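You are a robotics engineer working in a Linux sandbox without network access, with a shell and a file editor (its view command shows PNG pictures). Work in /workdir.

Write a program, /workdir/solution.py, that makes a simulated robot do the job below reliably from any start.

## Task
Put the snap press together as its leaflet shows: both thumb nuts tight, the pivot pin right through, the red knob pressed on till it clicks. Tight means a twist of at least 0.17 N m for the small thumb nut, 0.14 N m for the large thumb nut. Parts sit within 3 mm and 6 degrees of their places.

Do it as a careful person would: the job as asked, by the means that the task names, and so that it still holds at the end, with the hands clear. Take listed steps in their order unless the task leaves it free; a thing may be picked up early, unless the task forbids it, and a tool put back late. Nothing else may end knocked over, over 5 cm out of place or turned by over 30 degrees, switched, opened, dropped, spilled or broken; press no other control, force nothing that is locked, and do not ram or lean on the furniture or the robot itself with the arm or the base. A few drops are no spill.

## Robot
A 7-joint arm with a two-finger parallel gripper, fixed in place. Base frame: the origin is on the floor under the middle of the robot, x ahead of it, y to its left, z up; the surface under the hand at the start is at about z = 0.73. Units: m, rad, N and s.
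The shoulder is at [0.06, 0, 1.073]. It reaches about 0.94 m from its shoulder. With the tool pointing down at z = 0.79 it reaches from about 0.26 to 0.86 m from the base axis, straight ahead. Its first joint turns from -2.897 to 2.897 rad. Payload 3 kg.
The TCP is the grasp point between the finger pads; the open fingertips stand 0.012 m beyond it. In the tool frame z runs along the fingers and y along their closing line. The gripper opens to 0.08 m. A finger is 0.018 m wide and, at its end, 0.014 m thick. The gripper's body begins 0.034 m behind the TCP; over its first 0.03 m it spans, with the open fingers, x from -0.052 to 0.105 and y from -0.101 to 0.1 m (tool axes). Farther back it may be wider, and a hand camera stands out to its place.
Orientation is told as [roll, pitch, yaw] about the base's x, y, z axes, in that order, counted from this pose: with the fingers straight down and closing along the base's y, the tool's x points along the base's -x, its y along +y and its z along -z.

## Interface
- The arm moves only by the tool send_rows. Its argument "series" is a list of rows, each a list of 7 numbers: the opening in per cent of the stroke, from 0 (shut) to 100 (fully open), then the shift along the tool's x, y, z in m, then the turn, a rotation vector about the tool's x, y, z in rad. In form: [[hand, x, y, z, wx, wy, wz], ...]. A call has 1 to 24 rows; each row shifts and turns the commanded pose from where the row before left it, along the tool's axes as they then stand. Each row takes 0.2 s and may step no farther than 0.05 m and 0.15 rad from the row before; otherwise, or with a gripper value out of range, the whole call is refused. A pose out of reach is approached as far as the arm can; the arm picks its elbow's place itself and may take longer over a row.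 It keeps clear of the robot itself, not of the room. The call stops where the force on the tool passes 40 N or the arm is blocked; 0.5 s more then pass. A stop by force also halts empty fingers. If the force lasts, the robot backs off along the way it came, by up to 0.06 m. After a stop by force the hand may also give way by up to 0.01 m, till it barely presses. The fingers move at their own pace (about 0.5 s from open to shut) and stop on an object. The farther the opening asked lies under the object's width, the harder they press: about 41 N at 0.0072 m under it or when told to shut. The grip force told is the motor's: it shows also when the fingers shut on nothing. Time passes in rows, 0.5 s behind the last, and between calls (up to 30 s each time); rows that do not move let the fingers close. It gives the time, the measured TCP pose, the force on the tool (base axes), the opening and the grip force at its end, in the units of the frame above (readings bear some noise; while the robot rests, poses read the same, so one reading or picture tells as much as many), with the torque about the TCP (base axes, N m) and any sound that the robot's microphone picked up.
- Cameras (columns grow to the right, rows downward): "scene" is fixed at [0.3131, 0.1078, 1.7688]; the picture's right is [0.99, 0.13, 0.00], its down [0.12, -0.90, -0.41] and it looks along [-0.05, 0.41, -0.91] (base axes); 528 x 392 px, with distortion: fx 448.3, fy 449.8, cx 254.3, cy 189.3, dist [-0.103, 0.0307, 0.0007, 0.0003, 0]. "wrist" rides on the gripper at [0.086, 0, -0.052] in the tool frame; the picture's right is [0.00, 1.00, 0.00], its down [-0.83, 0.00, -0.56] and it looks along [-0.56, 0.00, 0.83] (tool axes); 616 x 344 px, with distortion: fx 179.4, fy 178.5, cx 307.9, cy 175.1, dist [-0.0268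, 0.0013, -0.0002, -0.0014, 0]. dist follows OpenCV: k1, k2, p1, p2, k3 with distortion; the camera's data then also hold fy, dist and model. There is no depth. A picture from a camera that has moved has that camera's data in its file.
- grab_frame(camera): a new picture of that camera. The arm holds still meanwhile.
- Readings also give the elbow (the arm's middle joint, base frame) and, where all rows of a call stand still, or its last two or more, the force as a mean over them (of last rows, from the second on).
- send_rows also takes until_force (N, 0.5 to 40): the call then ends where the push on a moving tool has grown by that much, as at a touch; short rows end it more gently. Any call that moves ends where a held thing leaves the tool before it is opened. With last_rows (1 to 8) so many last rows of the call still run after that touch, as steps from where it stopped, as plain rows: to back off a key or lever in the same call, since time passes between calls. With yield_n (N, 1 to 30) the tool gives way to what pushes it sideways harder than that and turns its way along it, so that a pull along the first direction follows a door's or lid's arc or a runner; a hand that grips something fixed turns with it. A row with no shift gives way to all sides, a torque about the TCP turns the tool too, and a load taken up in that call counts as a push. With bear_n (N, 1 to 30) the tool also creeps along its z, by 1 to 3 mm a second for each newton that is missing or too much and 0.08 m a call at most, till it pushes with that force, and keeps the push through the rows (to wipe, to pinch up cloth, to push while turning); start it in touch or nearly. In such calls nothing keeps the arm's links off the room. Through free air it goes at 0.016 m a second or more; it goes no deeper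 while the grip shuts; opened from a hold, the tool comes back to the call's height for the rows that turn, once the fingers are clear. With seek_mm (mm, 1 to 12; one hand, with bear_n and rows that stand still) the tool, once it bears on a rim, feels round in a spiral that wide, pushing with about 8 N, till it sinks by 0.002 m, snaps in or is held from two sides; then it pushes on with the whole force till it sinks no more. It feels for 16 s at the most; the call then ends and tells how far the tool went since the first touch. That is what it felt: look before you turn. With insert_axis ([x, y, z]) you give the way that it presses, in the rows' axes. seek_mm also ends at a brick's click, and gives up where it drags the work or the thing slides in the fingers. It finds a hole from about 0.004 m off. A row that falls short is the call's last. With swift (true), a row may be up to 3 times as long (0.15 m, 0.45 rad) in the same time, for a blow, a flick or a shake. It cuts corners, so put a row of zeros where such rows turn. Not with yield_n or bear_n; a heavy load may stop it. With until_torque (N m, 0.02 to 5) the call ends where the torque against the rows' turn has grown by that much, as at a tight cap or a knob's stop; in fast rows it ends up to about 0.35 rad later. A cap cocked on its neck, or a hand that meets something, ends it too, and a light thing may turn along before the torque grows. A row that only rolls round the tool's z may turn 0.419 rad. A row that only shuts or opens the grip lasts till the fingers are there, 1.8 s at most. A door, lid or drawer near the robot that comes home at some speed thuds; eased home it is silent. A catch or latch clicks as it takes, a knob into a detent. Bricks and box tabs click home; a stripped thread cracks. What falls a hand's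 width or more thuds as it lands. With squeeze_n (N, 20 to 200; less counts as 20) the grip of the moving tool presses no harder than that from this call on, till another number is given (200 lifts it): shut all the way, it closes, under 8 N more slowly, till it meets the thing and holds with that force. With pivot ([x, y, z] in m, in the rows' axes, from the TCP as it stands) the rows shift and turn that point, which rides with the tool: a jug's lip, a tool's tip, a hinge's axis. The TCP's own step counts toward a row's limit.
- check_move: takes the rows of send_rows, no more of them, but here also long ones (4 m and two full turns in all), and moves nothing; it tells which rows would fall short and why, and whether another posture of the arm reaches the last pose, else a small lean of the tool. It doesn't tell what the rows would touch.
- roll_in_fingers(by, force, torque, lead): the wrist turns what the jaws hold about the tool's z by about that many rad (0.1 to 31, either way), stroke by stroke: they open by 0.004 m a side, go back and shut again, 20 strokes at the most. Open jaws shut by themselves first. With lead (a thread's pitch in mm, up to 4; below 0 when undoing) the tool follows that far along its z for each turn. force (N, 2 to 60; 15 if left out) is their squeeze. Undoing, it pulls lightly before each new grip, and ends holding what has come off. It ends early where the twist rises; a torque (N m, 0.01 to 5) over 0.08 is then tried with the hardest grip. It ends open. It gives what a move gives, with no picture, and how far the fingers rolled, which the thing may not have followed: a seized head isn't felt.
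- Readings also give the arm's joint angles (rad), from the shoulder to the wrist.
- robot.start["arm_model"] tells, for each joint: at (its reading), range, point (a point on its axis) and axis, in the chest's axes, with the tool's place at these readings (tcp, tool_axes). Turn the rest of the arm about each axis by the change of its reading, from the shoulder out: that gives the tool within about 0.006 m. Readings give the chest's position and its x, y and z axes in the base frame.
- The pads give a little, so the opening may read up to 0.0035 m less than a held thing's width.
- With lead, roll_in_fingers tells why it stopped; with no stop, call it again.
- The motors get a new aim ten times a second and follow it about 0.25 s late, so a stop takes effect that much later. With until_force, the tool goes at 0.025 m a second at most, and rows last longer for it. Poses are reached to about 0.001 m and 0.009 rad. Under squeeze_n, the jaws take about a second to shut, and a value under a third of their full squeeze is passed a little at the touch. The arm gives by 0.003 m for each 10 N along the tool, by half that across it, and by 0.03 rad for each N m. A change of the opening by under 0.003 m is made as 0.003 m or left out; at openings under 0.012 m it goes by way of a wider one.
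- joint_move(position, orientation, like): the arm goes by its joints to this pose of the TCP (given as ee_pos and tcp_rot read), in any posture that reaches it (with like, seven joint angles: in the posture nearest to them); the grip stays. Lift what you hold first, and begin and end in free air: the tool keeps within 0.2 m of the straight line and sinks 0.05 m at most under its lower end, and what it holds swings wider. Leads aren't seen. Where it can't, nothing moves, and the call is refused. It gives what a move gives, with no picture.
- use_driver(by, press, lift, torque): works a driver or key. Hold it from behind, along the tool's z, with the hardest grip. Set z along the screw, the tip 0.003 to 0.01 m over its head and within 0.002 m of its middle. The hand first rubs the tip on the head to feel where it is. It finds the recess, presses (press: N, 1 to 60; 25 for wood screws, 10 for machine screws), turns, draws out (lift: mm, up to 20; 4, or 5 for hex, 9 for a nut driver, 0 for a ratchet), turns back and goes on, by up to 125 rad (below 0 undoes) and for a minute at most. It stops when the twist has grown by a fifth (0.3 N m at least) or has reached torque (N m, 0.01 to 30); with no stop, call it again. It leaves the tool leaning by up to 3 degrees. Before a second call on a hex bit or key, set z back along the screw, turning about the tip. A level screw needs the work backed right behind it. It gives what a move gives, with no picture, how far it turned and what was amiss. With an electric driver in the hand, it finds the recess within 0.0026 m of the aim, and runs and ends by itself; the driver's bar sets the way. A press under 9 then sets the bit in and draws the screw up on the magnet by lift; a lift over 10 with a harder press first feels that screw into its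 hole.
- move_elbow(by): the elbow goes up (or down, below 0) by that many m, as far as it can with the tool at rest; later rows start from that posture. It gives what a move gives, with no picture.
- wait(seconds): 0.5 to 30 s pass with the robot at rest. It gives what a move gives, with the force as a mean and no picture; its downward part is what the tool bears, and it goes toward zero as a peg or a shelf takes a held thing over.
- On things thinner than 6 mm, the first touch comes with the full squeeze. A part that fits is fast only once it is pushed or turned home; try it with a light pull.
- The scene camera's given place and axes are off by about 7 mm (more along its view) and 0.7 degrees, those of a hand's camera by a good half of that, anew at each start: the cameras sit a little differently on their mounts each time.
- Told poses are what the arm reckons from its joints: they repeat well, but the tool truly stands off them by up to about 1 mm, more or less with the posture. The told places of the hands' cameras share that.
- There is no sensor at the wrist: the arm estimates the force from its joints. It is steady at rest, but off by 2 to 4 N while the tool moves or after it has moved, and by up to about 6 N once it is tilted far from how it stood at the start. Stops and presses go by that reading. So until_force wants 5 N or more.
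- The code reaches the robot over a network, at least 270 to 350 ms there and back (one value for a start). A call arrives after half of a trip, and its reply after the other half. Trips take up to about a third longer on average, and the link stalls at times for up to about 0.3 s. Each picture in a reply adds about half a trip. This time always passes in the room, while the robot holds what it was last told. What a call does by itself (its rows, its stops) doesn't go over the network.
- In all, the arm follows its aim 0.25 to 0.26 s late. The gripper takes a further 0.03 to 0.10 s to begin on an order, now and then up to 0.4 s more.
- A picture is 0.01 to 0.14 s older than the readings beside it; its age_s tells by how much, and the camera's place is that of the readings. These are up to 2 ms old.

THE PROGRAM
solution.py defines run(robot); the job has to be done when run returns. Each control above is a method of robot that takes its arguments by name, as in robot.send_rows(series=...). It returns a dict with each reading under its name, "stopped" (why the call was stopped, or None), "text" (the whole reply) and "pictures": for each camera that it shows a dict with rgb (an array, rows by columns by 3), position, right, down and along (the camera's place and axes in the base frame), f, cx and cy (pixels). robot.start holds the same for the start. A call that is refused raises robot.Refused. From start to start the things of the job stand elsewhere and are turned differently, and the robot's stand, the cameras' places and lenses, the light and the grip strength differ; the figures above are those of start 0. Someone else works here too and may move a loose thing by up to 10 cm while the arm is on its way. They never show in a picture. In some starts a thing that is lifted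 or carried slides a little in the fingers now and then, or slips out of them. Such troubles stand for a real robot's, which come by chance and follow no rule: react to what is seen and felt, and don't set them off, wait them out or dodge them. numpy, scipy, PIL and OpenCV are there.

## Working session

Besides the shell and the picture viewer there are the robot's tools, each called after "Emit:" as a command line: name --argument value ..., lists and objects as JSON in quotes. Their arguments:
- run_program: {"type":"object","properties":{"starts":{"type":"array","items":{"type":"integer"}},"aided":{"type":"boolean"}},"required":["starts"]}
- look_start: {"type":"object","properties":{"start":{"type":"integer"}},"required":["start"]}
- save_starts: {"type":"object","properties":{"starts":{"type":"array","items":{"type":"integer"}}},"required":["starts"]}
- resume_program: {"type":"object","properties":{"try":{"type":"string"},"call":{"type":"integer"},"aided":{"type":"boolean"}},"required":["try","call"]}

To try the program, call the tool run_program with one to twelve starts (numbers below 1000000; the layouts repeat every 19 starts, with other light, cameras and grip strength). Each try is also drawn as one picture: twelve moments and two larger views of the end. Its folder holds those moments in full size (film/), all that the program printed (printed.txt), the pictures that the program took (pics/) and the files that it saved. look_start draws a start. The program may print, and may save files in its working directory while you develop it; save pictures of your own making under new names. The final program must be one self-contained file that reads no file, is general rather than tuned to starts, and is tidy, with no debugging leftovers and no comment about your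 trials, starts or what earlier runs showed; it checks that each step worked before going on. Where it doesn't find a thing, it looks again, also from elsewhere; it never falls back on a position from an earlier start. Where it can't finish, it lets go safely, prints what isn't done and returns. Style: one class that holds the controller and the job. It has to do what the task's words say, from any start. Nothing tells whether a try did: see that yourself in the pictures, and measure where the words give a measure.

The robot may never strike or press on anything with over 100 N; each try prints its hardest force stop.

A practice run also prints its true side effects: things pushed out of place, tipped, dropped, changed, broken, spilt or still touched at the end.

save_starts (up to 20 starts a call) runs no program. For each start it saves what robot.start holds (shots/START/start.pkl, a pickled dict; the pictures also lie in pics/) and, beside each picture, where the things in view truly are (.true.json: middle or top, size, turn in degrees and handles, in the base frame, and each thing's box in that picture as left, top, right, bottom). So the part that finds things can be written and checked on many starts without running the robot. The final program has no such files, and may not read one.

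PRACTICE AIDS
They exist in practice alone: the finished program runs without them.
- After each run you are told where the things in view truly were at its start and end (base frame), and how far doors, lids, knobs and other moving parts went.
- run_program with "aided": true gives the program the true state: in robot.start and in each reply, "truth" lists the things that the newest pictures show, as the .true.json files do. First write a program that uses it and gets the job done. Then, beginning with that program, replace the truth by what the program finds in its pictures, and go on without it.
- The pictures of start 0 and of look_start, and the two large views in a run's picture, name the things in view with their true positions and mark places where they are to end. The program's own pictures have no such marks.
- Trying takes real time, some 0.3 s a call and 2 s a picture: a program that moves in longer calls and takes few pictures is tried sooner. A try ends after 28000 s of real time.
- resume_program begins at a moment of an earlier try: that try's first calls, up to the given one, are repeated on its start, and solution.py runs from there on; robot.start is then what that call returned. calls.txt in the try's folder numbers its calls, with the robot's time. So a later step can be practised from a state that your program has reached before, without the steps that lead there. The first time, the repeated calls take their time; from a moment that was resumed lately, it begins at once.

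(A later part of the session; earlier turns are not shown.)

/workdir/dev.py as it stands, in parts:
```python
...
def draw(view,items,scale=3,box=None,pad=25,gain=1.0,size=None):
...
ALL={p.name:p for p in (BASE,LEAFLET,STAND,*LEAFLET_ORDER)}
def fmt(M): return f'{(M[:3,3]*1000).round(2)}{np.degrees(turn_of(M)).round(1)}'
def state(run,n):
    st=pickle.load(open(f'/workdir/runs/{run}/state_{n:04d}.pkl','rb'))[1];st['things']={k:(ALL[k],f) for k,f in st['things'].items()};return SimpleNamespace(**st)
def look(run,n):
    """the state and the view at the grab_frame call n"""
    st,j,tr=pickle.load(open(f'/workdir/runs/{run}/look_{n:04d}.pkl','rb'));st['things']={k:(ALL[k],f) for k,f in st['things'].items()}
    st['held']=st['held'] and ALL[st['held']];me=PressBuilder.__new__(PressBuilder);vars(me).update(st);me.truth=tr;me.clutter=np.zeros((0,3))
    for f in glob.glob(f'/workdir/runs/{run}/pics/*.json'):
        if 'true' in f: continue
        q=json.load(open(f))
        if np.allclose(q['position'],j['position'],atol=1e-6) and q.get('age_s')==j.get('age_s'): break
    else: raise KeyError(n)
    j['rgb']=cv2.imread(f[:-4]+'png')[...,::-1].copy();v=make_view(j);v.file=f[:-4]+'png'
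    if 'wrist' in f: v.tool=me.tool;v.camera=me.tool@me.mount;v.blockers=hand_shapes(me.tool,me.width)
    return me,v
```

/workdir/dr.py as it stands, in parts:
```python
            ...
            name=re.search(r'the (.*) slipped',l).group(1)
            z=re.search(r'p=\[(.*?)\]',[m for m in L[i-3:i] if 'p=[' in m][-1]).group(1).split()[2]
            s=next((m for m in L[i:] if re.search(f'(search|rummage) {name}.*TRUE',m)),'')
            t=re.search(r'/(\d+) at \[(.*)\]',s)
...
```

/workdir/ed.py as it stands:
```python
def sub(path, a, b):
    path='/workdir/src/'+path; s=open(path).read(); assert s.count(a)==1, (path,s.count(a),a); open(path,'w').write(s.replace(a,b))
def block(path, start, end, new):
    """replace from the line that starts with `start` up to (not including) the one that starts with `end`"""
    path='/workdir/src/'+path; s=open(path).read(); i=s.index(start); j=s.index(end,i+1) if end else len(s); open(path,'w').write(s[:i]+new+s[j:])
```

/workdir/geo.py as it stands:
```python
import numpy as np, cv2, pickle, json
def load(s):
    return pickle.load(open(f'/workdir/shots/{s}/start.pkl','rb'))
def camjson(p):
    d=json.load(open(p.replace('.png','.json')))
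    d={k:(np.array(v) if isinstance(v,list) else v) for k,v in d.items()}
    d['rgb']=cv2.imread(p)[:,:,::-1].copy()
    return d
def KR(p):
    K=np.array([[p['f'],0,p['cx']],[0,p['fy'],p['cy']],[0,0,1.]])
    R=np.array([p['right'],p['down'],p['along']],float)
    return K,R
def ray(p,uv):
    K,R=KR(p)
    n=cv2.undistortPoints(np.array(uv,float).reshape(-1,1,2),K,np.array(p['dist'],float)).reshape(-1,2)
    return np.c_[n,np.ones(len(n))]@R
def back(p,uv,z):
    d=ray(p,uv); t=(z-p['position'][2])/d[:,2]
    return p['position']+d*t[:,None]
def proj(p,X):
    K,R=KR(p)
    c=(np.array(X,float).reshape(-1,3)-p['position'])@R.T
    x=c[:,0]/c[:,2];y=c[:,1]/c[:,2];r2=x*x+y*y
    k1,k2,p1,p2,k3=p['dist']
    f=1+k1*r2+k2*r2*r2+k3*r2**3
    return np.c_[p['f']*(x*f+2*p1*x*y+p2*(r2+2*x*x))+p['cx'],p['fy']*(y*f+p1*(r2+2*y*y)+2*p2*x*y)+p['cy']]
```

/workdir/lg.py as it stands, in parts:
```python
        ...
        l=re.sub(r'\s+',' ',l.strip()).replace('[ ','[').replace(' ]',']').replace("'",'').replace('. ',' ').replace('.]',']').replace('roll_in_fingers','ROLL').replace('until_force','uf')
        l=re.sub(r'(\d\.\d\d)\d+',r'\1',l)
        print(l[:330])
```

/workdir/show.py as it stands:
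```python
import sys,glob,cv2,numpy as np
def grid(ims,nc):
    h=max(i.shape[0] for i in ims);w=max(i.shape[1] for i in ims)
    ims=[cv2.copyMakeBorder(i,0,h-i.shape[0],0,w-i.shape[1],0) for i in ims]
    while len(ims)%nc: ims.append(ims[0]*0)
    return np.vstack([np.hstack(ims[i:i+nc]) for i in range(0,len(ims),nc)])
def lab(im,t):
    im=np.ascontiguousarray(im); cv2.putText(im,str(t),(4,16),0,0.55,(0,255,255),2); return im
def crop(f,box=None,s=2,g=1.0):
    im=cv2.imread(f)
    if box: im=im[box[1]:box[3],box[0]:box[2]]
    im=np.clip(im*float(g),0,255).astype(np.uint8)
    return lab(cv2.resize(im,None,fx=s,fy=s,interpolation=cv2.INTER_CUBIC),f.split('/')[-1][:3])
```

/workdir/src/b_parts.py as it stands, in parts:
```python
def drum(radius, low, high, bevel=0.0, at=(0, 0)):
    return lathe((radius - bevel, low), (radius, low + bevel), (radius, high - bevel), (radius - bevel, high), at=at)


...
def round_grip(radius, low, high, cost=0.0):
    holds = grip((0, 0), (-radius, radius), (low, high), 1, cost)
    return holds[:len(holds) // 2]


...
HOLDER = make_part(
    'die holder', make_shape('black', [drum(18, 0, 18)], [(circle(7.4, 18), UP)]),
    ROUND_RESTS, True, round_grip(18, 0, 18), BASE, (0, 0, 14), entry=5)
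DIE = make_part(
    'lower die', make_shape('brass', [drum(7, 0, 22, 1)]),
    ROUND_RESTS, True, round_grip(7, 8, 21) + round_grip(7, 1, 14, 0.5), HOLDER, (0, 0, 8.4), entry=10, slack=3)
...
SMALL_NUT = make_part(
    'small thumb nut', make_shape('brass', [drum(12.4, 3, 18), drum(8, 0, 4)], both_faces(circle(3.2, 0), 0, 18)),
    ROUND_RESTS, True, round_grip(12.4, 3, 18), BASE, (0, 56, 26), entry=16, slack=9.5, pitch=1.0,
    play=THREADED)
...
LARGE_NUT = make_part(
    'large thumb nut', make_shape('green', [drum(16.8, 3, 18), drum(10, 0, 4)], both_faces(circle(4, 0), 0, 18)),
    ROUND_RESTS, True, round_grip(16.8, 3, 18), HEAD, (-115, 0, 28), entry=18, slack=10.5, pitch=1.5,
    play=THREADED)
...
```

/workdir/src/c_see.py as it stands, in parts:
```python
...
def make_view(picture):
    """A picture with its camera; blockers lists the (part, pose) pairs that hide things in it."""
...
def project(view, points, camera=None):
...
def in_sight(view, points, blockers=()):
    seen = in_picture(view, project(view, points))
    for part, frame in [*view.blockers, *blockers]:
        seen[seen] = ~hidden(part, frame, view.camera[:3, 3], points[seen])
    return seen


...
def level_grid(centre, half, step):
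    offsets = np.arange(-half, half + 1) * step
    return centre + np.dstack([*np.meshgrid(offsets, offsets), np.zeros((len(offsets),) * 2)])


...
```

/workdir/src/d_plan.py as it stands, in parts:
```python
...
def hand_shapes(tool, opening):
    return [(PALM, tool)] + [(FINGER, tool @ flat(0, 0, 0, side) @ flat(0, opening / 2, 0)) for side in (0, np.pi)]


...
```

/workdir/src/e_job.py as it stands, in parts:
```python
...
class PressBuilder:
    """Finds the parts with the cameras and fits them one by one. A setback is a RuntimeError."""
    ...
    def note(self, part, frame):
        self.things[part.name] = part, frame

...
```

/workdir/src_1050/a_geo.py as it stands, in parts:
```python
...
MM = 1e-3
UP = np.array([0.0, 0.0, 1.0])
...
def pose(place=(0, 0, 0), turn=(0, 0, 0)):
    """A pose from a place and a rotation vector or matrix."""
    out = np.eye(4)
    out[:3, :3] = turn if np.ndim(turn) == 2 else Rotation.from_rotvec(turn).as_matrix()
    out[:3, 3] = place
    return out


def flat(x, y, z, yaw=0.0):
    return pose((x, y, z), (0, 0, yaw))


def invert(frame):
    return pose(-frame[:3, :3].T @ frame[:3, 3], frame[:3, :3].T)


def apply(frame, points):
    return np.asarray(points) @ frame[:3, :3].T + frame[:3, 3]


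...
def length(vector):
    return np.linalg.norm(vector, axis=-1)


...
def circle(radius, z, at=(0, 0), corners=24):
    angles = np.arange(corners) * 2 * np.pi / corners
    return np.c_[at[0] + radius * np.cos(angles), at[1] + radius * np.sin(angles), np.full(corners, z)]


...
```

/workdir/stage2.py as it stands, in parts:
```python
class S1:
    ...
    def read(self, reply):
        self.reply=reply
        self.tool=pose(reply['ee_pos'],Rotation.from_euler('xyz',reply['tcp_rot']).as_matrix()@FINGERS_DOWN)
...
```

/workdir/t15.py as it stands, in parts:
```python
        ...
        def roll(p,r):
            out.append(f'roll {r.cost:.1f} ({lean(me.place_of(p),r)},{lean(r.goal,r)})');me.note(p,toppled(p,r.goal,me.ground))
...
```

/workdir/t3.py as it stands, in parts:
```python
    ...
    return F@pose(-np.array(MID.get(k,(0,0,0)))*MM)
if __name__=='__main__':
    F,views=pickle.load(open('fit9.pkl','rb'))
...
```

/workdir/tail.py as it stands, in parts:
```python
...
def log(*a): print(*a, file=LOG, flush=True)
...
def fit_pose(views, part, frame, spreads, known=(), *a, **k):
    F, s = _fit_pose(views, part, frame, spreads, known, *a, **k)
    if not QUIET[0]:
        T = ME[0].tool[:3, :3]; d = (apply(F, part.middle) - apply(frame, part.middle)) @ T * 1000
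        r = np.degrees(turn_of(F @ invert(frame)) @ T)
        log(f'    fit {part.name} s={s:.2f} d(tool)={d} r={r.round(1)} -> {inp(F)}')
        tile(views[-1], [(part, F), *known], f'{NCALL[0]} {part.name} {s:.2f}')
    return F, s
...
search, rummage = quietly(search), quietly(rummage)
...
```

View /workdir/v/a.png

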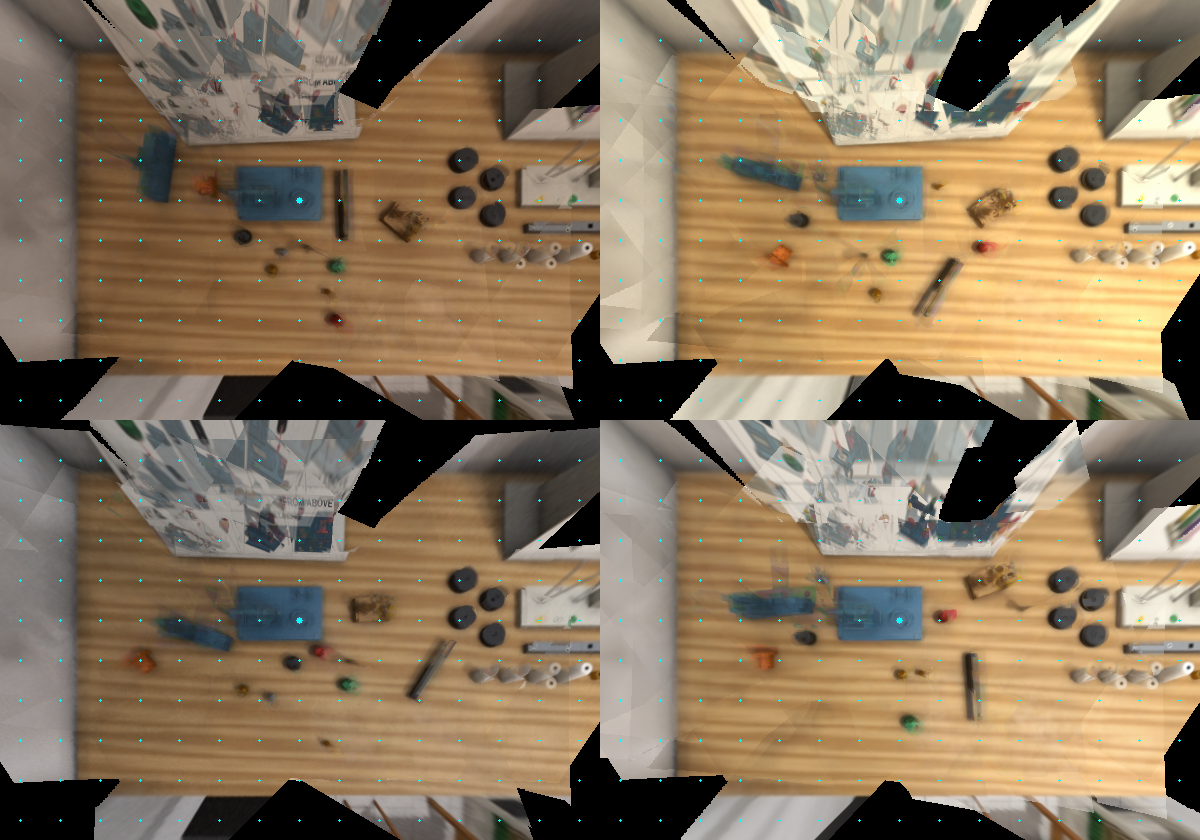

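```bash
cd /workdir && cat > t17.py <<'EOF'
exec(open('/workdir/dev.py').read())
import re
# picture of the last look before each given setback
ims=[]
for a in sys.argv[1:]:
    r,pat=a.split(':');r='021_start'+r if len(r)<3 else r
    L=open(f'runs/{r}/log.txt').read().split('\n');i=next(i for i,l in enumerate(L) if re.search(pat,l) and l.startswith(' !!'))
    name=next(p for p in ALL if p in L[i])
    k=[int(l.split()[-1]) for l in L[:i] if l.startswith('== ') and 'state' in l][-1];st=state(r,k);F=st.things[name][1];P=st.things['base'][1]
    ns=[n for n in sorted(int(f[-8:-4]) for f in glob.glob(f'runs/{r}/look_*.pkl')) if n<=k][-3:]
    print(r,k,name,fmt(invert(P)@F),[l.split('TRUE')[1] for l in L[:i] if name in l and 'TRUE' in l][-1])
    for n in ns[:2]:
        me,v=look(r,n);ims.append(draw(v,[(ALL[name],F)],pad=45,size=300,gain=1.2))
cv2.imwrite('v/a.png',grid(ims,4))
EOF
python3 t17.py "3:cannot get" "10:cannot get" "4:cannot get" "5:cannot get" "6:ram lies" "6:pin lies" "6:knob lies" "8:nut lies"
```

```text
Traceback (most recent call last):
  File "/workdir/t17.py", line 9, in <module>
    k=[int(l.split()[-1]) for l in L[:i] if l.startswith('== ') and 'state' in l][-1];st=state(r,k);F=st.things[name][1];P=st.things['base'][1]
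                                                                                                      ~~~~~~~~~^^^^^^
KeyError: 'press head'
```

View /workdir/v/a.png

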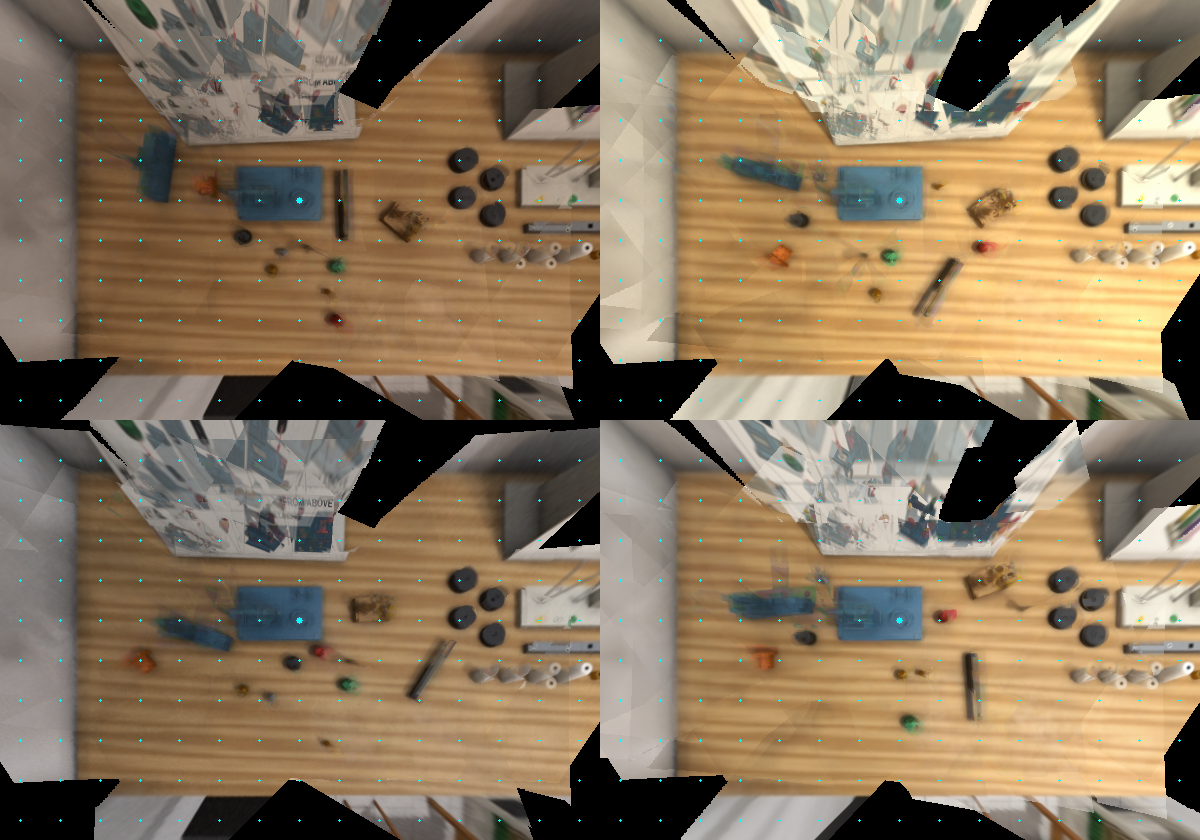

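```bash
cd /workdir && cat > t17.py <<'EOF'
exec(open('/workdir/dev.py').read())
import re
def case(a):
    r,pat=a.split(':');r='021_start'+r if len(r)<3 else r
    L=open(f'runs/{r}/log.txt').read().split('\n');i=next(i for i,l in enumerate(L) if re.search(pat,l) and l.startswith(' !!'))
    name=next(p for p in ALL if p in L[i])
    k=[int(l.split()[-1]) for l in L[:i] if l.startswith('== ') and 'state' in l][-1];st=state(r,k);P=st.things['base'][1]
    l=max([l for l in L[:i] if re.search(f'(search|rummage) {name}',l)][-2:],key=lambda l:float(re.search(r' (\d\.\d\d) ',l).group(1)))
    p,w=[np.array(x.split(),float) for x in re.findall(r'\[(.*?)\]',l)[:2]];F=P@pose(p/1000,np.radians(w))
    me=PressBuilder.__new__(PressBuilder);vars(me).update(vars(st));me.note(ALL[name],F)
    return r,k,ALL[name],F,me,l
if __name__=='__main__':
  ims=[]
  for a in sys.argv[1:]:
    r,k,part,F,me,l=case(a)
    ns=[n for n in sorted(int(f[-8:-4]) for f in glob.glob(f'runs/{r}/look_*.pkl')) if n<=k][-3:]
    print(r,k,re.sub(' +',' ',l))
    for n in ns[:2]:
        me,v=look(r,n);ims.append(draw(v,[(part,F)],pad=45,size=300,gain=1.2))
  cv2.imwrite('v/a.png',grid(ims,4))
EOF
python3 t17.py "3:cannot get" "10:cannot get" "4:cannot get" "5:cannot get" "6:ram lies" "6:pin lies" "6:knob lies" "8:nut lies"
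```

```text
021_start3 328  rummage press head 2.08 [-242.2 73.88 17.19][ -27.3 90.6 -121. ] 15.3s TRUE off=[-0.46 0.18 -0.47] tilt 74/73 at [-167.76 72.19 29.87]
021_start10 445  rummage press head 2.28 [-121.09 88.14 16.73][-87.7 19.2 3.8] 17.8s TRUE off=[ 0.17 -0.42 -0.4 ] tilt 90/90 at [-171.85 141.67 32.8 ]
021_start4 202  rummage lower die 2.25 [ -1.09 116.61 3.99][-54.9 82.1 -94.7] 4.3s TRUE off=[ 0.48 0.63 -1.35] tilt 84/90 at [ 8.82 110.96 6.43]
021_start5 165  search hem guide 2.51 [ 38.37 145.75 19.29][ 59.7 83.1 -81.3] 3.6s TRUE off=[0.99 0.88 1.34] tilt 91/90 at [ 34.81 131.83 19.29]
021_start6 503  rummage press ram 2.14 [11.52 29.44 49.82][-67.9 107. 49.4] 12.7s TRUE off=[ 0.65 -0.05 -0.11] tilt 119/120 at [20.88 64.24 29.28]
021_start6 1033  search pivot pin 2.14 [218.31 -33.75 9.78][-116.4 20.6 116.3] 1.4s TRUE off=[ 0.48 -0.93 -2.77] tilt 90/56 at [204.86 -28.89 12.53]
021_start6 1181  search palm knob 2.28 [338.01 179.13 -0.21][-0.1 -0. 45.1] 3.2s TRUE off=[ 1.3 0.67 -0.03] tilt 0/0 at [337.55 177.74 12.57]
021_start8 384  rummage small thumb nut 2.26 [-47.41 33.87 9.24][ 1. -0.8 4.8] 7.5s TRUE off=[-0.15 -0.35 -4.3 ] tilt 1/180 at [-47.88 33.86 22.54]
```

View /workdir/v/a.png

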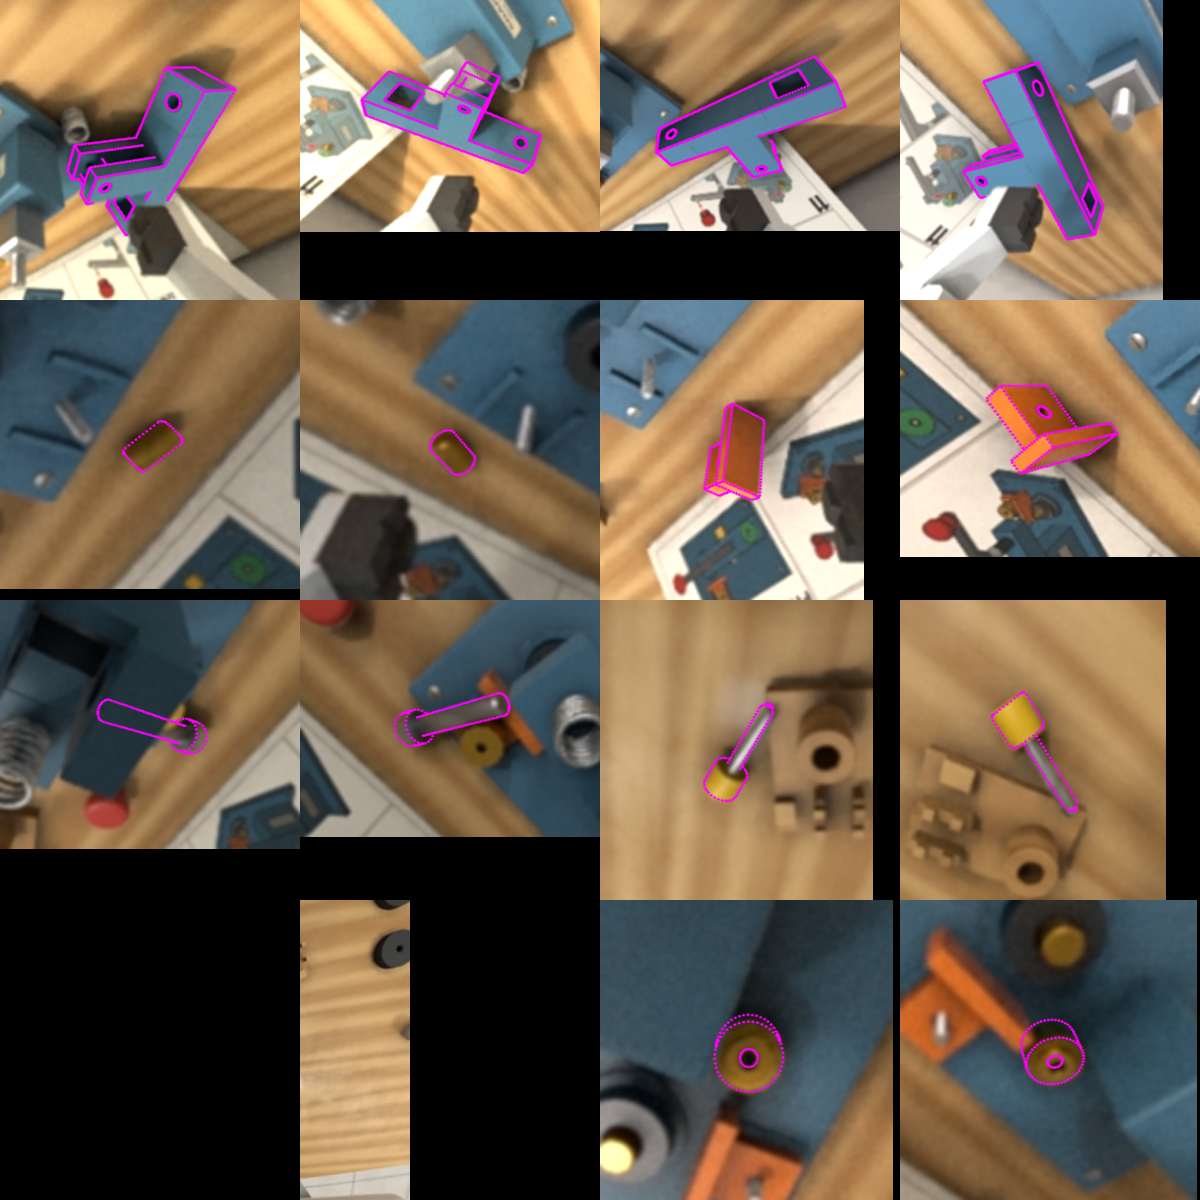

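```bash
cd /workdir && f() { grep -E "$2" runs/021_start$1/log.txt | grep -v "!! work" | sed 's/  */ /g; s/TRUE off=//; s/ [0-9.]*s / /' | sed -n "$3" | cut -c1-150; }; echo 5; f 5 "DROP|!!|(search|rummage|seat|track) (die holder|lower die)|inspect ->|== park" 3,30p; echo 7; f 7 "DROP|!!|(search|rummage|seat|track) (die holder|lower die)|inspect ->|== park" 3,22p; echo 2;  f 2 "DROP|!!|(search|rummage|seat|track) (die holder|lower die)|inspect ->|== park" 5,30p
```

```text
5
 track die holder [0.62 0.51 0.02] tilt 0/0 at [-18.18 108.82 8.27]
 track die holder [0.78 0.6 0.24] tilt 0/0 at [-18.18 108.82 8.27]
== DROP die holder from [-3.92 22.01 82.12][178.4 -23.5 0.1]
 !! fit die holder the die holder slipped out of the fingers
 search die holder 2.30 [ 3.9 -36.1 35.18][-121.2 121.3 15.2] [0.01 1.06 0.62] tilt 167/13 at [ 4.71 -34.13 25.79]
 rummage die holder 2.16 [ 3.91 -36.16 35.19][-157.4 -55.4 -4.3] [0.04 1.05 0.64] tilt 166/13 at [ 4.71 -34.13 25.79]
== park die holder state 53
 track die holder [-1.63 1.88 0.93] tilt 167/13 at [ 4.71 -34.13 25.79]
 track die holder [-0.01 0.48 2.01] tilt 166/13 at [ 4.71 -34.13 25.79]
 track die holder [0.17 0.33 0.77] tilt 91/92 at [ 278.62 -237.31 17.93]
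 track die holder [ 0.32 -0.49 0.74] tilt 92/92 at [ 278.62 -237.31 17.93]
 seat die holder [ 0.1 0.75 -0.46] tilt 0/176 at [ 0.73 -0.14 23.67]
 inspect -> 0.2
 track lower die [0.43 1.53 0.9 ] tilt 0/0 at [-307.35 -200.02 9.8 ]
 track lower die [0.63 1.73 0.94] tilt 0/0 at [-307.35 -200.02 9.8 ]
== DROP lower die from [-162.56 -104.15 69.81][ 120.3 -130.8 3.6]
 !! fit lower die the lower die slipped out of the fingers
 search lower die 2.39 [-181.91 -76.3 -0.51][-0.2 0.1 90. ] [ 123.82 -125.35 0.88] tilt 0/0 at [-307.35 -200.02 9.8 ]
 rummage lower die 2.09 [-181.74 -76.63 0.54][ -0.2 -1.5 -140.8] [ 123.66 -125.5 1.93] tilt 1/0 at [-307.35 -200.02 9.8 ]
 track lower die [ 122.89 -125.38 0.9 ] tilt 0/0 at [-307.35 -200.02 9.8 ]
 track lower die [ 122.88 -125.5 0.99] tilt 0/0 at [-307.35 -200.02 9.8 ]
 seat lower die [0.62 0.23 0.78] tilt 0/180 at [-0.3 0.93 42.66]
 inspect -> 9.8
== DROP hem guide from [-64.86 25.74 127.68][ 83.5 -146.8 12.3]
 !! fit hem guide the hem guide slipped out of the fingers
 !! fit hem guide the hem guide lies where the hand cannot get at it
 !! fit hem guide the hem guide lies where the hand cannot get at it
 !! fit hem guide the hem guide lies where the hand cannot get at it
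7
 !! track die holder the die holder is not where it was
 !! fit die holder the die holder is not where it was
 search die holder 2.67 [-226.52 -75.44 -0. ][-0. 0. 45.] [ 0.62 0.19 -0.62] tilt 0/0 at [-226.81 -76.01 9.61]
 rummage die holder 2.33 [-226.4 -75.38 18.68][ 83. -158.2 -1.7] [0.58 0.39 0.07] tilt 178/0 at [-226.81 -76.01 9.61]
 track die holder [ 0.12 0.6 -0.64] tilt 0/0 at [-226.81 -76.01 9.61]
 track die holder [-0.02 0.78 -0.62] tilt 0/0 at [-226.81 -76.01 9.61]
== DROP die holder from [-113.57 -37.72 166.65][179.6 -11.7 -0.1]
 !! fit die holder the die holder slipped out of the fingers
 search die holder 1.74 [-144.8 -45.85 -0.42][-0. 0. 45.] [ 2.33 0.35 -13.99] tilt 0/0 at [-146.19 -47.73 22.57]
 rummage die holder 2.30 [-145.79 -46.93 32.33][ 76.2 -162. -2. ] [0.78 0.53 0.77] tilt 178/0 at [-146.19 -47.73 22.57]
== park die holder state 67
 track die holder [0.38 0.18 0.86] tilt 178/0 at [-146.19 -47.73 22.57]
 track die holder [0.51 0.15 0.96] tilt 178/0 at [-146.19 -47.73 22.57]
 track die holder [-0.31 0.94 0.01] tilt 89/90 at [-339.28 -317.12 17.76]
 track die holder [ 0.34 0.52 -0.18] tilt 91/90 at [-339.28 -317.12 17.76]
 seat die holder [ 0.62 -0.4 0.63] tilt 0/180 at [-0.52 0.33 22.49]
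 inspect -> 0.1
 track lower die [0.47 0.93 0.01] tilt 0/0 at [ -9. 112.05 10.44]
 track lower die [0.74 1.24 0.15] tilt 0/0 at [ -9. 112.05 10.44]
== DROP lower die from [ -2.47 47.4 106.73][-159.7 73.3 13. ]
2
 !! park pivot pin the pivot pin slipped out of the fingers
== park pivot pin state 53
 track die holder [-0.63 0.99 -1.14] tilt 0/0 at [ -17.98 -106.84 9.7 ]
 track die holder [-0.64 0.9 -0.9 ] tilt 0/0 at [ -17.98 -106.84 9.7 ]
== DROP die holder from [-1.33 -9.71 64.59][179.4 10.7 -7.4]
 !! fit die holder the die holder slipped out of the fingers
 search die holder 2.29 [ -3.3 -84.84 17.16][ 126.8 -126.9 -1.4] [ 0.04 0.5 -0.57] tilt 179/180 at [ -2.96 -84.85 8.73]
 rummage die holder 2.10 [ -3.07 -84.77 17.4 ][ 115.1 -136.5 -2.3] [ 0.11 0.44 -0.32] tilt 178/180 at [ -2.96 -84.85 8.73]
== park die holder state 93
 track die holder [ 0.1 0.05 -0.54] tilt 179/180 at [ -2.96 -84.85 8.73]
 track die holder [ 0.2 0.09 -0.68] tilt 179/180 at [ -2.96 -84.85 8.73]
 track die holder [-6.35 -0.02 -0.33] tilt 91/90 at [ 281.88 -312.05 17.54]
 track die holder [-2.83 -0.4 -0.3 ] tilt 92/90 at [ 281.88 -314.05 17.53]
 seat die holder [-1. 0.93 -0.23] tilt 0/0 at [ 0.09 0.13 23.83]
 inspect -> 0.6
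 track lower die [-0.76 -0.35 -0.29] tilt 0/0 at [ 64.89 -305.9 10.48]
 track lower die [-0.32 -0.47 -0.28] tilt 0/0 at [ 64.89 -305.9 10.48]
== DROP lower die from [ 37.87 -170.19 68.61][ 85.9 -143.5 11. ]
 !! fit lower die the lower die slipped out of the fingers
 search lower die 2.42 [ 49.39 -210.38 6.62][-1.5 88.5 1.7] [-0.1 -0.42 0.31] tilt 89/90 at [ 59.96 -209.89 6.6 ]
 rummage lower die 2.27 [ 49.36 -210.46 5.85][21.8 82.7 27.7] [-0.12 -0.34 0.32] tilt 84/90 at [ 59.96 -209.89 6.6 ]
== park press ram state 155
== DROP press ram from [ 257.46 -288.82 115.19][ 61. -164.5 2.5]
 !! park press ram the press ram slipped out of the fingers
 !! fit lower die the press ram slipped out of the fingers
== park lower die state 177
```

```bash
cd /workdir && cat > t18.py <<'EOF'
exec(open('/workdir/dev.py').read())
# collect rectified end faces of standing round parts with their true side
R={HOLDER.name:18,DIE.name:7,SMALL_NUT.name:12.4,LARGE_NUT.name:16.8}
out=[]
for d in sorted(glob.glob('runs/021_start*')):
    r=d[5:];ns=sorted(int(f[-8:-4]) for f in glob.glob(f'{d}/look_*.pkl'))
    js={}
    for f in glob.glob(f'{d}/pics/*wrist.json'):
        q=json.load(open(f));js[(tuple(np.round(q['position'],5)),q.get('age_s'))]=f[:-4]+'png'
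    count={}
    for n in ns[10:]:
        st,j,tr=pickle.load(open(f'{d}/look_{n:04d}.pkl','rb'))
        for t in tr or []:
            if t['name'] in R and st['held']!=t['name'] and (t['tilt']<3 or t['tilt']>174):
                key=(t['name'],t['tilt']>90,tuple(np.round(t['centre'],2)))
                c=np.array(t['centre']);dist=length(c-j['position'])
                f=js.get((tuple(np.round(j['position'],5)),j.get('age_s')))
                if dist>0.25 or count.get(key,0)>=5 or not f: continue
                j['rgb']=cv2.imread(f)[...,::-1].copy();v=make_view(j);v.camera=st['tool']@st['mount'];v.blockers=hand_shapes(st['tool'],st['width'])
                part=ALL[t['name']];F=pose(c,(np.pi*(t['tilt']>90),0,0))@pose(-part.middle)
                known=[(ALL[k],f) for k,f in st['things'].items() if k!=t['name'] and length(f[:3,3]-c)>0.02]
                if part is HOLDER and DIE.name in st['fitted']: continue
                if t['name'] in st['fitted'] and part.pitch: continue
                top=c+UP*part.middle[2]
                if in_sight(v,top+circle(R[t['name']],0)*MM,known).mean()<1: continue
                F,s=fit_pose([v],part,F,(.002,.002,.0003,.001,.001,.1),known)
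                top=apply(F,part.middle)+UP*part.middle[2]
                im=cv2.remap(v.image,project(v,level_grid(top,32,R[t['name']]*MM/24)).astype(np.float32),None,cv2.INTER_CUBIC)
                count[key]=count.get(key,0)+1
                out.append(dict(run=r,n=n,name=t['name'],flip=t['tilt']>90,F=F,dist=dist,im=im,key=(r,key)))
pickle.dump(out,open('faces.pkl','wb'))
rows=[]
for name in R:
    for flip in (False,True):
        xs=[o for o in out if o['name']==name and o['flip']==flip];print(name,flip,len(xs))
        xs=sorted(xs,key=lambda o:o['dist']);xs=[xs[int(i)] for i in np.linspace(0,len(xs)-1,min(12,len(xs)))]
        ims=[cv2.resize(np.clip(o['im'][...,::-1]*(2.5 if 'holder' in name else 1.3),0,255).astype(np.uint8),(100,100),interpolation=cv2.INTER_CUBIC) for o in xs]
        for im,o in zip(ims,xs): cv2.putText(im,f"{o['run'][9:]}/{o['dist']*100:.0f}",(1,10),0,.35,(255,255,255))
        rows.append(np.hstack(ims+[np.zeros((100,100,3),np.uint8)]*(12-len(ims))))
cv2.imwrite('v/a.png',np.vstack(rows))
EOF
time python3 t18.py
```

```text
die holder False 103
die holder True 21
lower die False 63
lower die True 48
small thumb nut False 56
small thumb nut True 13
large thumb nut False 56
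large thumb nut True 2
real	0m34.849s
user	0m33.015s
sys	0m1.457s
```

View /workdir/v/a.png

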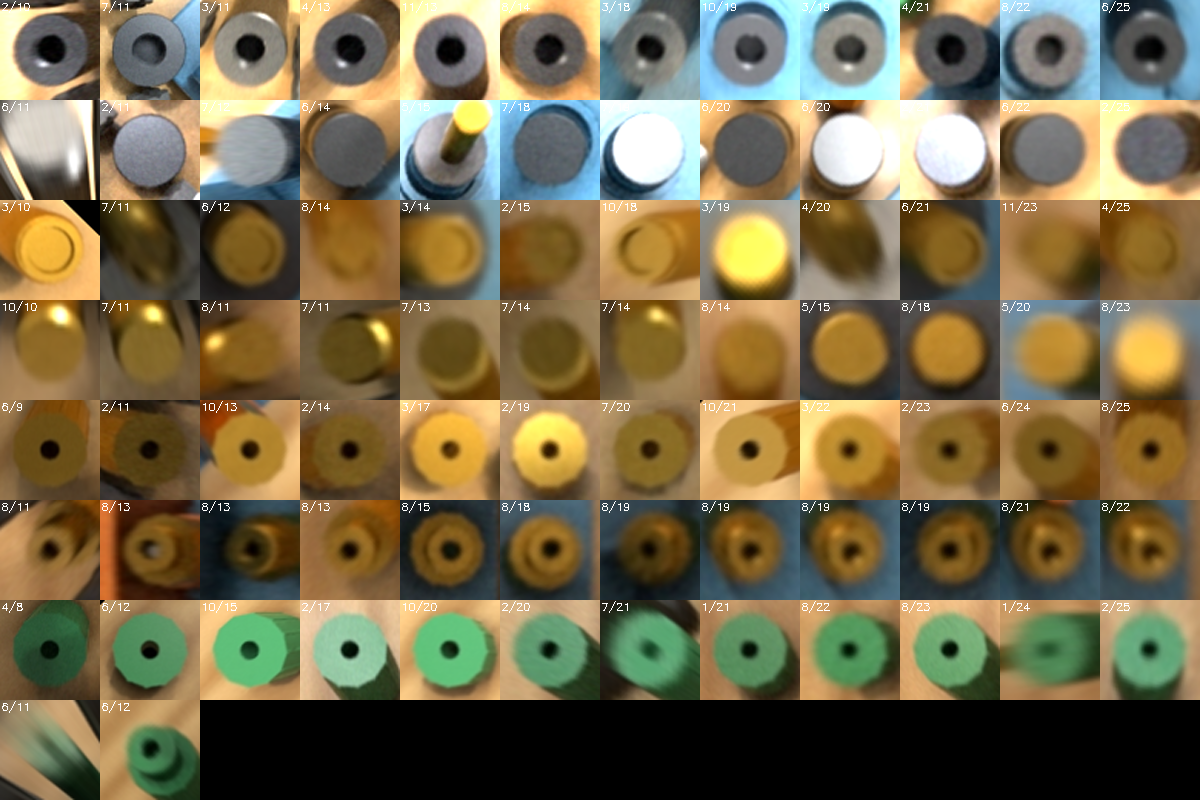

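```bash
cd /workdir && cat > t19.py <<'EOF'
exec(open('/workdir/dev.py').read())
# neck size of the nuts from upside-down / lying views
def views_of(r,name,cond,maxd=0.2):
    d='runs/'+r;out=[]
    for n in sorted(int(f[-8:-4]) for f in glob.glob(f'{d}/look_*.pkl'))[10:]:
        st,j,tr=pickle.load(open(f'{d}/look_{n:04d}.pkl','rb'))
        for t in tr or []:
            if t['name']==name and st['held']!=name and cond(t['tilt']) and length(np.array(t['centre'])-j['position'])<maxd: out.append((n,t,st['things'].get(name)))
    return out
ims=[]
for r,part,R,r0 in (('021_start8',SMALL_NUT,12.4,8),('021_start6',LARGE_NUT,16.8,10)):
    vs=[x for x in views_of(r,part.name,lambda t:t>60,0.16) if x[2] is not None]
    print([(n,t['tilt'],round(F[2,2],1)) for n,t,F in vs])
    for n,t,F in vs[-6:]:
        me,v=look(r,n);ims.append(draw(v,[(part,F)],pad=8,size=200,gain=1.4));ims.append(draw(v,[],box=(*np.maximum(project(v,apply(F,np.vstack(part.corners))).min(0)-8,0).astype(int),*(project(v,apply(F,np.vstack(part.corners))).max(0)+8).astype(int)),size=200,gain=1.4))
cv2.imwrite('v/a.png',grid(ims,6))
EOF
python3 t19.py
```

```text
[(460, 180, np.float64(1.0)), (474, 180, np.float64(1.0)), (478, 180, np.float64(1.0)), (493, 180, np.float64(1.0)), (497, 180, np.float64(1.0)), (512, 180, np.float64(1.0)), (528, 180, np.float64(1.0)), (532, 180, np.float64(1.0)), (545, 180, np.float64(1.0)), (549, 180, np.float64(1.0)), (569, 180, np.float64(1.0)), (571, 180, np.float64(1.0)), (579, 180, np.float64(1.0)), (769, 180, np.float64(1.0)), (773, 180, np.float64(1.0)), (798, 180, np.float64(1.0)), (801, 180, np.float64(1.0)), (807, 180, np.float64(1.0))]
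[(379, 180, np.float64(-1.0)), (383, 180, np.float64(-1.0)), (402, 90, np.float64(-0.0)), (406, 90, np.float64(-0.0))]
```

View /workdir/v/a.png

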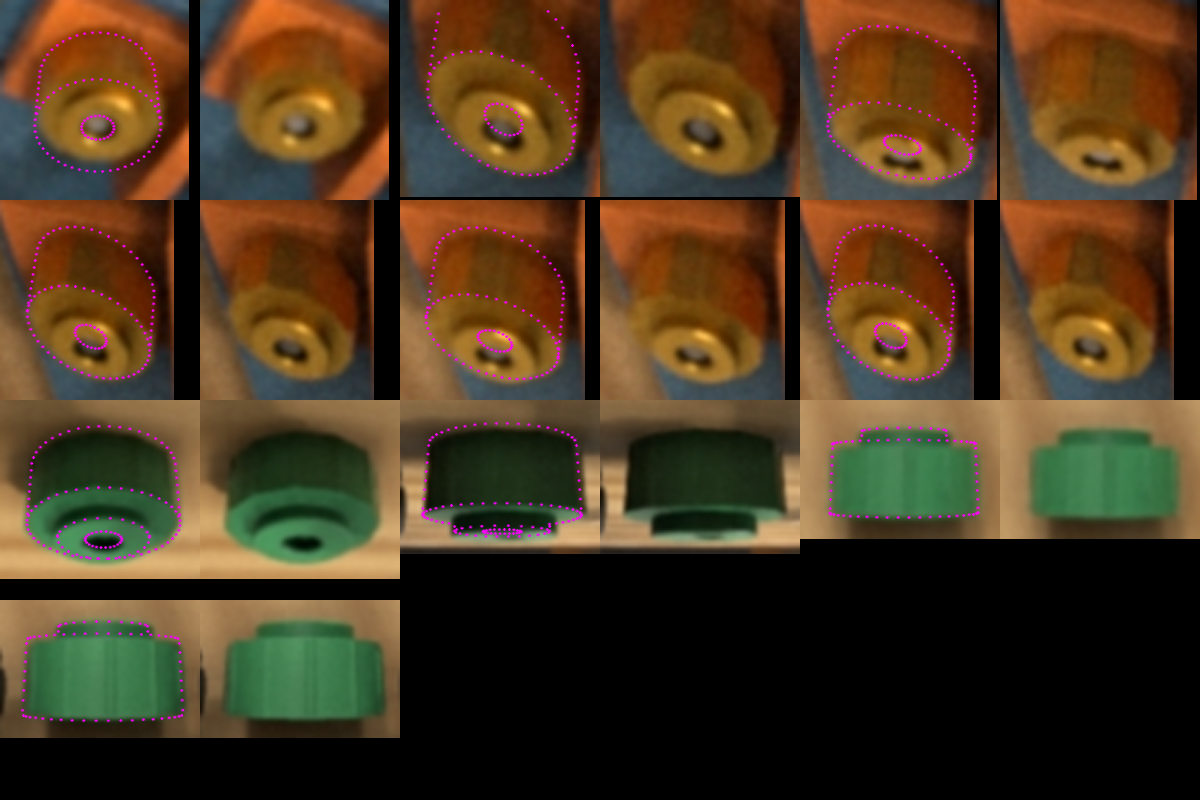

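```bash
cd /workdir && cat > /tmp/e.py <<'EOF'
exec(open('/workdir/ed.py').read())
sub('b_parts.py',"[drum(12.4, 3, 18), drum(8, 0, 4)]","[drum(12.4, 4, 18), drum(7, 0, 5)]")
sub('b_parts.py',"[drum(16.8, 3, 18), drum(10, 0, 4)]","[drum(16.8, 4, 18), drum(10, 0, 5)]")
sub('b_parts.py',"round_grip(12.4, 3, 18)","round_grip(12.4, 4, 18)")
sub('b_parts.py',"round_grip(16.8, 3, 18)","round_grip(16.8, 4, 18)")
EOF
python3 /tmp/e.py; cat > t18.py <<'EOF'
exec(open('/workdir/dev.py').read())
# collect views of round parts (standing or lying) with truth
R={HOLDER.name:18,DIE.name:7,SMALL_NUT.name:12.4,LARGE_NUT.name:16.8}
out=[]
for d in sorted(glob.glob('runs/021_start*')):
    r=d[5:];ns=sorted(int(f[-8:-4]) for f in glob.glob(f'{d}/look_*.pkl'))
    js={}
    for f in glob.glob(f'{d}/pics/*wrist.json'):
        q=json.load(open(f));js[(tuple(np.round(q['position'],5)),q.get('age_s'))]=f[:-4]+'png'
    count={}
    for n in ns[10:]:
        st,j,tr=pickle.load(open(f'{d}/look_{n:04d}.pkl','rb'))
        for t in tr or []:
            if t['name'] in R and st['held']!=t['name'] and (t['tilt']<3 or t['tilt']>174):
                key=(t['name'],t['tilt']>90,tuple(np.round(t['centre'],2)))
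                c=np.array(t['centre']);dist=length(c-j['position'])
                f=js.get((tuple(np.round(j['position'],5)),j.get('age_s')))
                if dist>0.25 or count.get(key,0)>=7 or not f: continue
                j['rgb']=cv2.imread(f)[...,::-1].copy();v=make_view(j);v.camera=st['tool']@st['mount'];v.blockers=hand_shapes(st['tool'],st['width'])
                part=ALL[t['name']];F=pose(c,(np.pi*(t['tilt']>90),0,0))@pose(-part.middle)
                known=[(ALL[k],f) for k,f in st['things'].items() if k!=t['name'] and length(f[:3,3]-c)>0.02]
                if part is HOLDER and any(u['name']==DIE.name and length(np.subtract(u['centre'],c))<0.03 for u in tr): continue
                top=c+UP*part.middle[2]
                if in_sight(v,top+circle(R[t['name']],0)*MM,known).mean()<1: continue
                F,s=fit_pose([v],part,F,(.002,.002,.0003,.001,.001,.1),known)
                if s<0.35: continue
                count[key]=count.get(key,0)+1
                px=project(v,top).astype(int);lo=np.maximum(px-60,0);v.image=v.image[lo[1]:px[1]+60,lo[0]:px[0]+60].copy();v.tints=v.tints[lo[1]:px[1]+60,lo[0]:px[0]+60].copy();v.centre=v.centre-lo;v.blockers=[]
                out.append(dict(run=r,n=n,name=t['name'],flip=t['tilt']>90,F=F,dist=dist,view=v,s=s))
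pickle.dump(out,open('faces.pkl','wb'))
EOF
python3 t18.py; cat > t20.py <<'EOF'
exec(open('/workdir/dev.py').read())
D=pickle.load(open('faces.pkl','rb'))
RAD={HOLDER.name:(3,12),DIE.name:(2.8,5.8),SMALL_NUT.name:(5,10),LARGE_NUT.name:(6,13)}
def prof(v,end,radii):
    rings=np.array([apply(end,circle(r,0,corners=32)*MM) for r in radii])
    L=cv2.remap(v.tints[...,2].copy(),project(v,rings).astype(np.float32),None,cv2.INTER_CUBIC)
    return gaussian_filter(L,(0,2),mode='wrap')
def measures(v,end,name):
    L=prof(v,end,np.linspace(*RAD[name],9))
    rng=np.ptp(L,axis=0)
    valley=(np.minimum(np.maximum.accumulate(L),np.maximum.accumulate(L[::-1])[::-1])-L).max(0)
    rise=(np.maximum.accumulate(L[::-1])[::-1]-L).max(0)
    return np.percentile(rng,80),np.percentile(valley,85),np.percentile(rise,80)
for name in RAD:
    part=ALL[name]
    for lo,hi in ((0,.125),(.125,.17),(.17,.25)):
        for flip in (0,1):
            xs=[]
            for o in D:
                if o['name']==name and o['flip']==flip and lo<o['dist']<=hi:
                    h=part.middle[2]*2-(0.004 if flip and part.pitch else 0)
                    end=pose(apply(o['F'],part.middle)+UP*(h-part.middle[2]));xs.append(measures(o['view'],end,name))
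            if xs: print(name[:9],hi,flip,len(xs),*[(np.percentile(np.array(xs)[:,k],[0,10,50,90,100])*100).round(0).astype(int) for k in range(3)])
EOF
python3 t20.py
```

```text
die holde 0.125 0 27 [ 18 144 182 223 232] [ 0  3 14 36 84] [ 18 144 182 223 232]
die holde 0.125 1 5 [ 5  5  7 33 47] [1 1 2 3 3] [ 3  4  6  9 10]
die holde 0.17 0 30 [134 157 175 214 232] [ 7  9 15 29 64] [134 157 175 214 232]
die holde 0.17 1 5 [ 5  5  9 11 11] [2 2 2 3 3] [3 4 5 7 7]
die holde 0.25 0 56 [ 79 119 165 199 243] [  0   5  22  63 121] [ 79 119 165 199 243]
die holde 0.25 1 12 [2 3 5 8 9] [0 0 1 2 4] [2 2 4 7 8]
lower die 0.125 0 16 [15 16 26 35 49] [ 3  6 13 33 50] [ 5  7 15 35 49]
lower die 0.125 1 20 [ 9 13 18 28 35] [0 0 1 3 4] [ 0  2  7 21 27]
lower die 0.17 0 21 [ 9 12 18 43 58] [ 2  3 10 20 44] [ 2  3 10 17 37]
lower die 0.17 1 24 [ 7  8 12 24 28] [0 0 1 3 5] [ 1  2 11 22 25]
lower die 0.25 0 38 [ 8 12 22 36 76] [ 0  0  3 20 28] [ 0  0  5 25 41]
lower die 0.25 1 16 [ 7  8 22 28 33] [0 0 0 1 2] [ 0  0  1 10 23]
small thu 0.125 0 6 [2 2 6 6 6] [0 0 1 3 3] [2 2 5 6 6]
small thu 0.125 1 2 [46 49 61 72 75] [11 12 20 27 29] [10 15 37 59 64]
small thu 0.17 0 26 [1 2 3 7 7] [0 0 1 1 2] [1 1 2 5 7]
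small thu 0.17 1 6 [37 44 51 69 73] [ 0  9 18 24 24] [24 32 47 69 73]
small thu 0.25 0 62 [ 0  1  3  7 13] [0 0 0 1 3] [ 0  1  3  6 10]
small thu 0.25 1 15 [18 28 39 44 47] [ 0  0  7 22 32] [18 21 32 39 40]
large thu 0.125 0 7 [ 1  1  8 10 11] [0 0 0 1 1] [ 1  1  8 10 11]
large thu 0.125 1 2 [ 80  83  96 108 111] [ 3  7 21 36 39] [ 80  83  96 108 111]
large thu 0.17 0 22 [ 1  2  5  9 15] [0 0 1 1 2] [ 0  1  3  9 15]
large thu 0.25 0 60 [ 0  2  4 11 48] [ 0  0  0  1 14] [ 0  1  3 10 12]
```

```bash
cd /workdir && cat > t20.py <<'EOF'
exec(open('/workdir/dev.py').read())
D=[o for o in pickle.load(open('faces.pkl','rb')) if o['name']==DIE.name and o['dist']<0.17]
def m(o):
    v=o['view'];top=apply(o['F'],DIE.middle)+UP*0.011
    away=np.arctan2(*(top-v.camera[:3,3])[1::-1]);best=0
    for dx in (-0.5,0,0.5):
        end=flat(*top,away)@flat(dx*MM,0,0)
        rings=np.array([apply(end,circle(r,0,corners=32)*MM) for r in np.linspace(2.6,6.2,10)])
        L=cv2.remap(v.tints[...,2].copy(),project(v,rings).astype(np.float32),None,cv2.INTER_CUBIC)
        L=np.roll(L,5,1)[:,:11].mean(1)
        best=max(best,(np.minimum(np.maximum.accumulate(L),np.maximum.accumulate(L[::-1])[::-1])-L).max())
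    o['im']=cv2.remap(v.image,project(v,apply(flat(*top,away),level_grid(np.zeros(3),32,7*MM/24))).astype(np.float32),None,cv2.INTER_CUBIC)
    return best
rows=[]
for flip in (0,1):
    xs=sorted([(m(o),i,o) for i,o in enumerate(D) if o['flip']==flip],key=first,reverse=bool(flip))
    print(flip,[f"{x*100:.1f}" for x,_,o in xs])
    ims=[cv2.resize(np.clip(o['im'][...,::-1]*1.3,0,255).astype(np.uint8),(100,100),interpolation=cv2.INTER_CUBIC) for _,_,o in xs[:12]]
    for im,(x,_,o) in zip(ims,xs): cv2.putText(im,f"{o['run'][9:]}/{o['dist']*100:.0f} {x*100:.1f}",(1,10),0,.35,(255,255,255))
    rows.append(np.hstack(ims))
cv2.imwrite('v/a.png',np.vstack(rows))
EOF
python3 t20.py
```

```text
0 ['0.0', '1.6', '1.7', '1.8', '4.9', '6.2', '6.7', '7.8', '8.0', '8.7', '9.4', '9.7', '10.2', '10.7', '11.6', '13.6', '13.9', '14.4', '15.0', '15.1', '15.4', '17.4', '18.6', '20.6', '21.3', '21.3', '21.6', '21.9', '22.4', '30.1', '30.4', '32.1', '33.8', '35.0', '37.3', '44.5', '62.7']
1 ['4.4', '3.1', '3.0', '2.3', '2.3', '2.0', '1.8', '1.7', '1.6', '1.5', '1.4', '1.1', '0.9', '0.9', '0.9', '0.7', '0.7', '0.7', '0.6', '0.6', '0.5', '0.4', '0.4', '0.4', '0.3', '0.2', '0.2', '0.2', '0.1', '0.1', '0.1', '0.1', '0.0', '0.0', '0.0', '0.0', '0.0', '0.0', '0.0', '0.0', '0.0', '0.0', '0.0', '0.0']
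```

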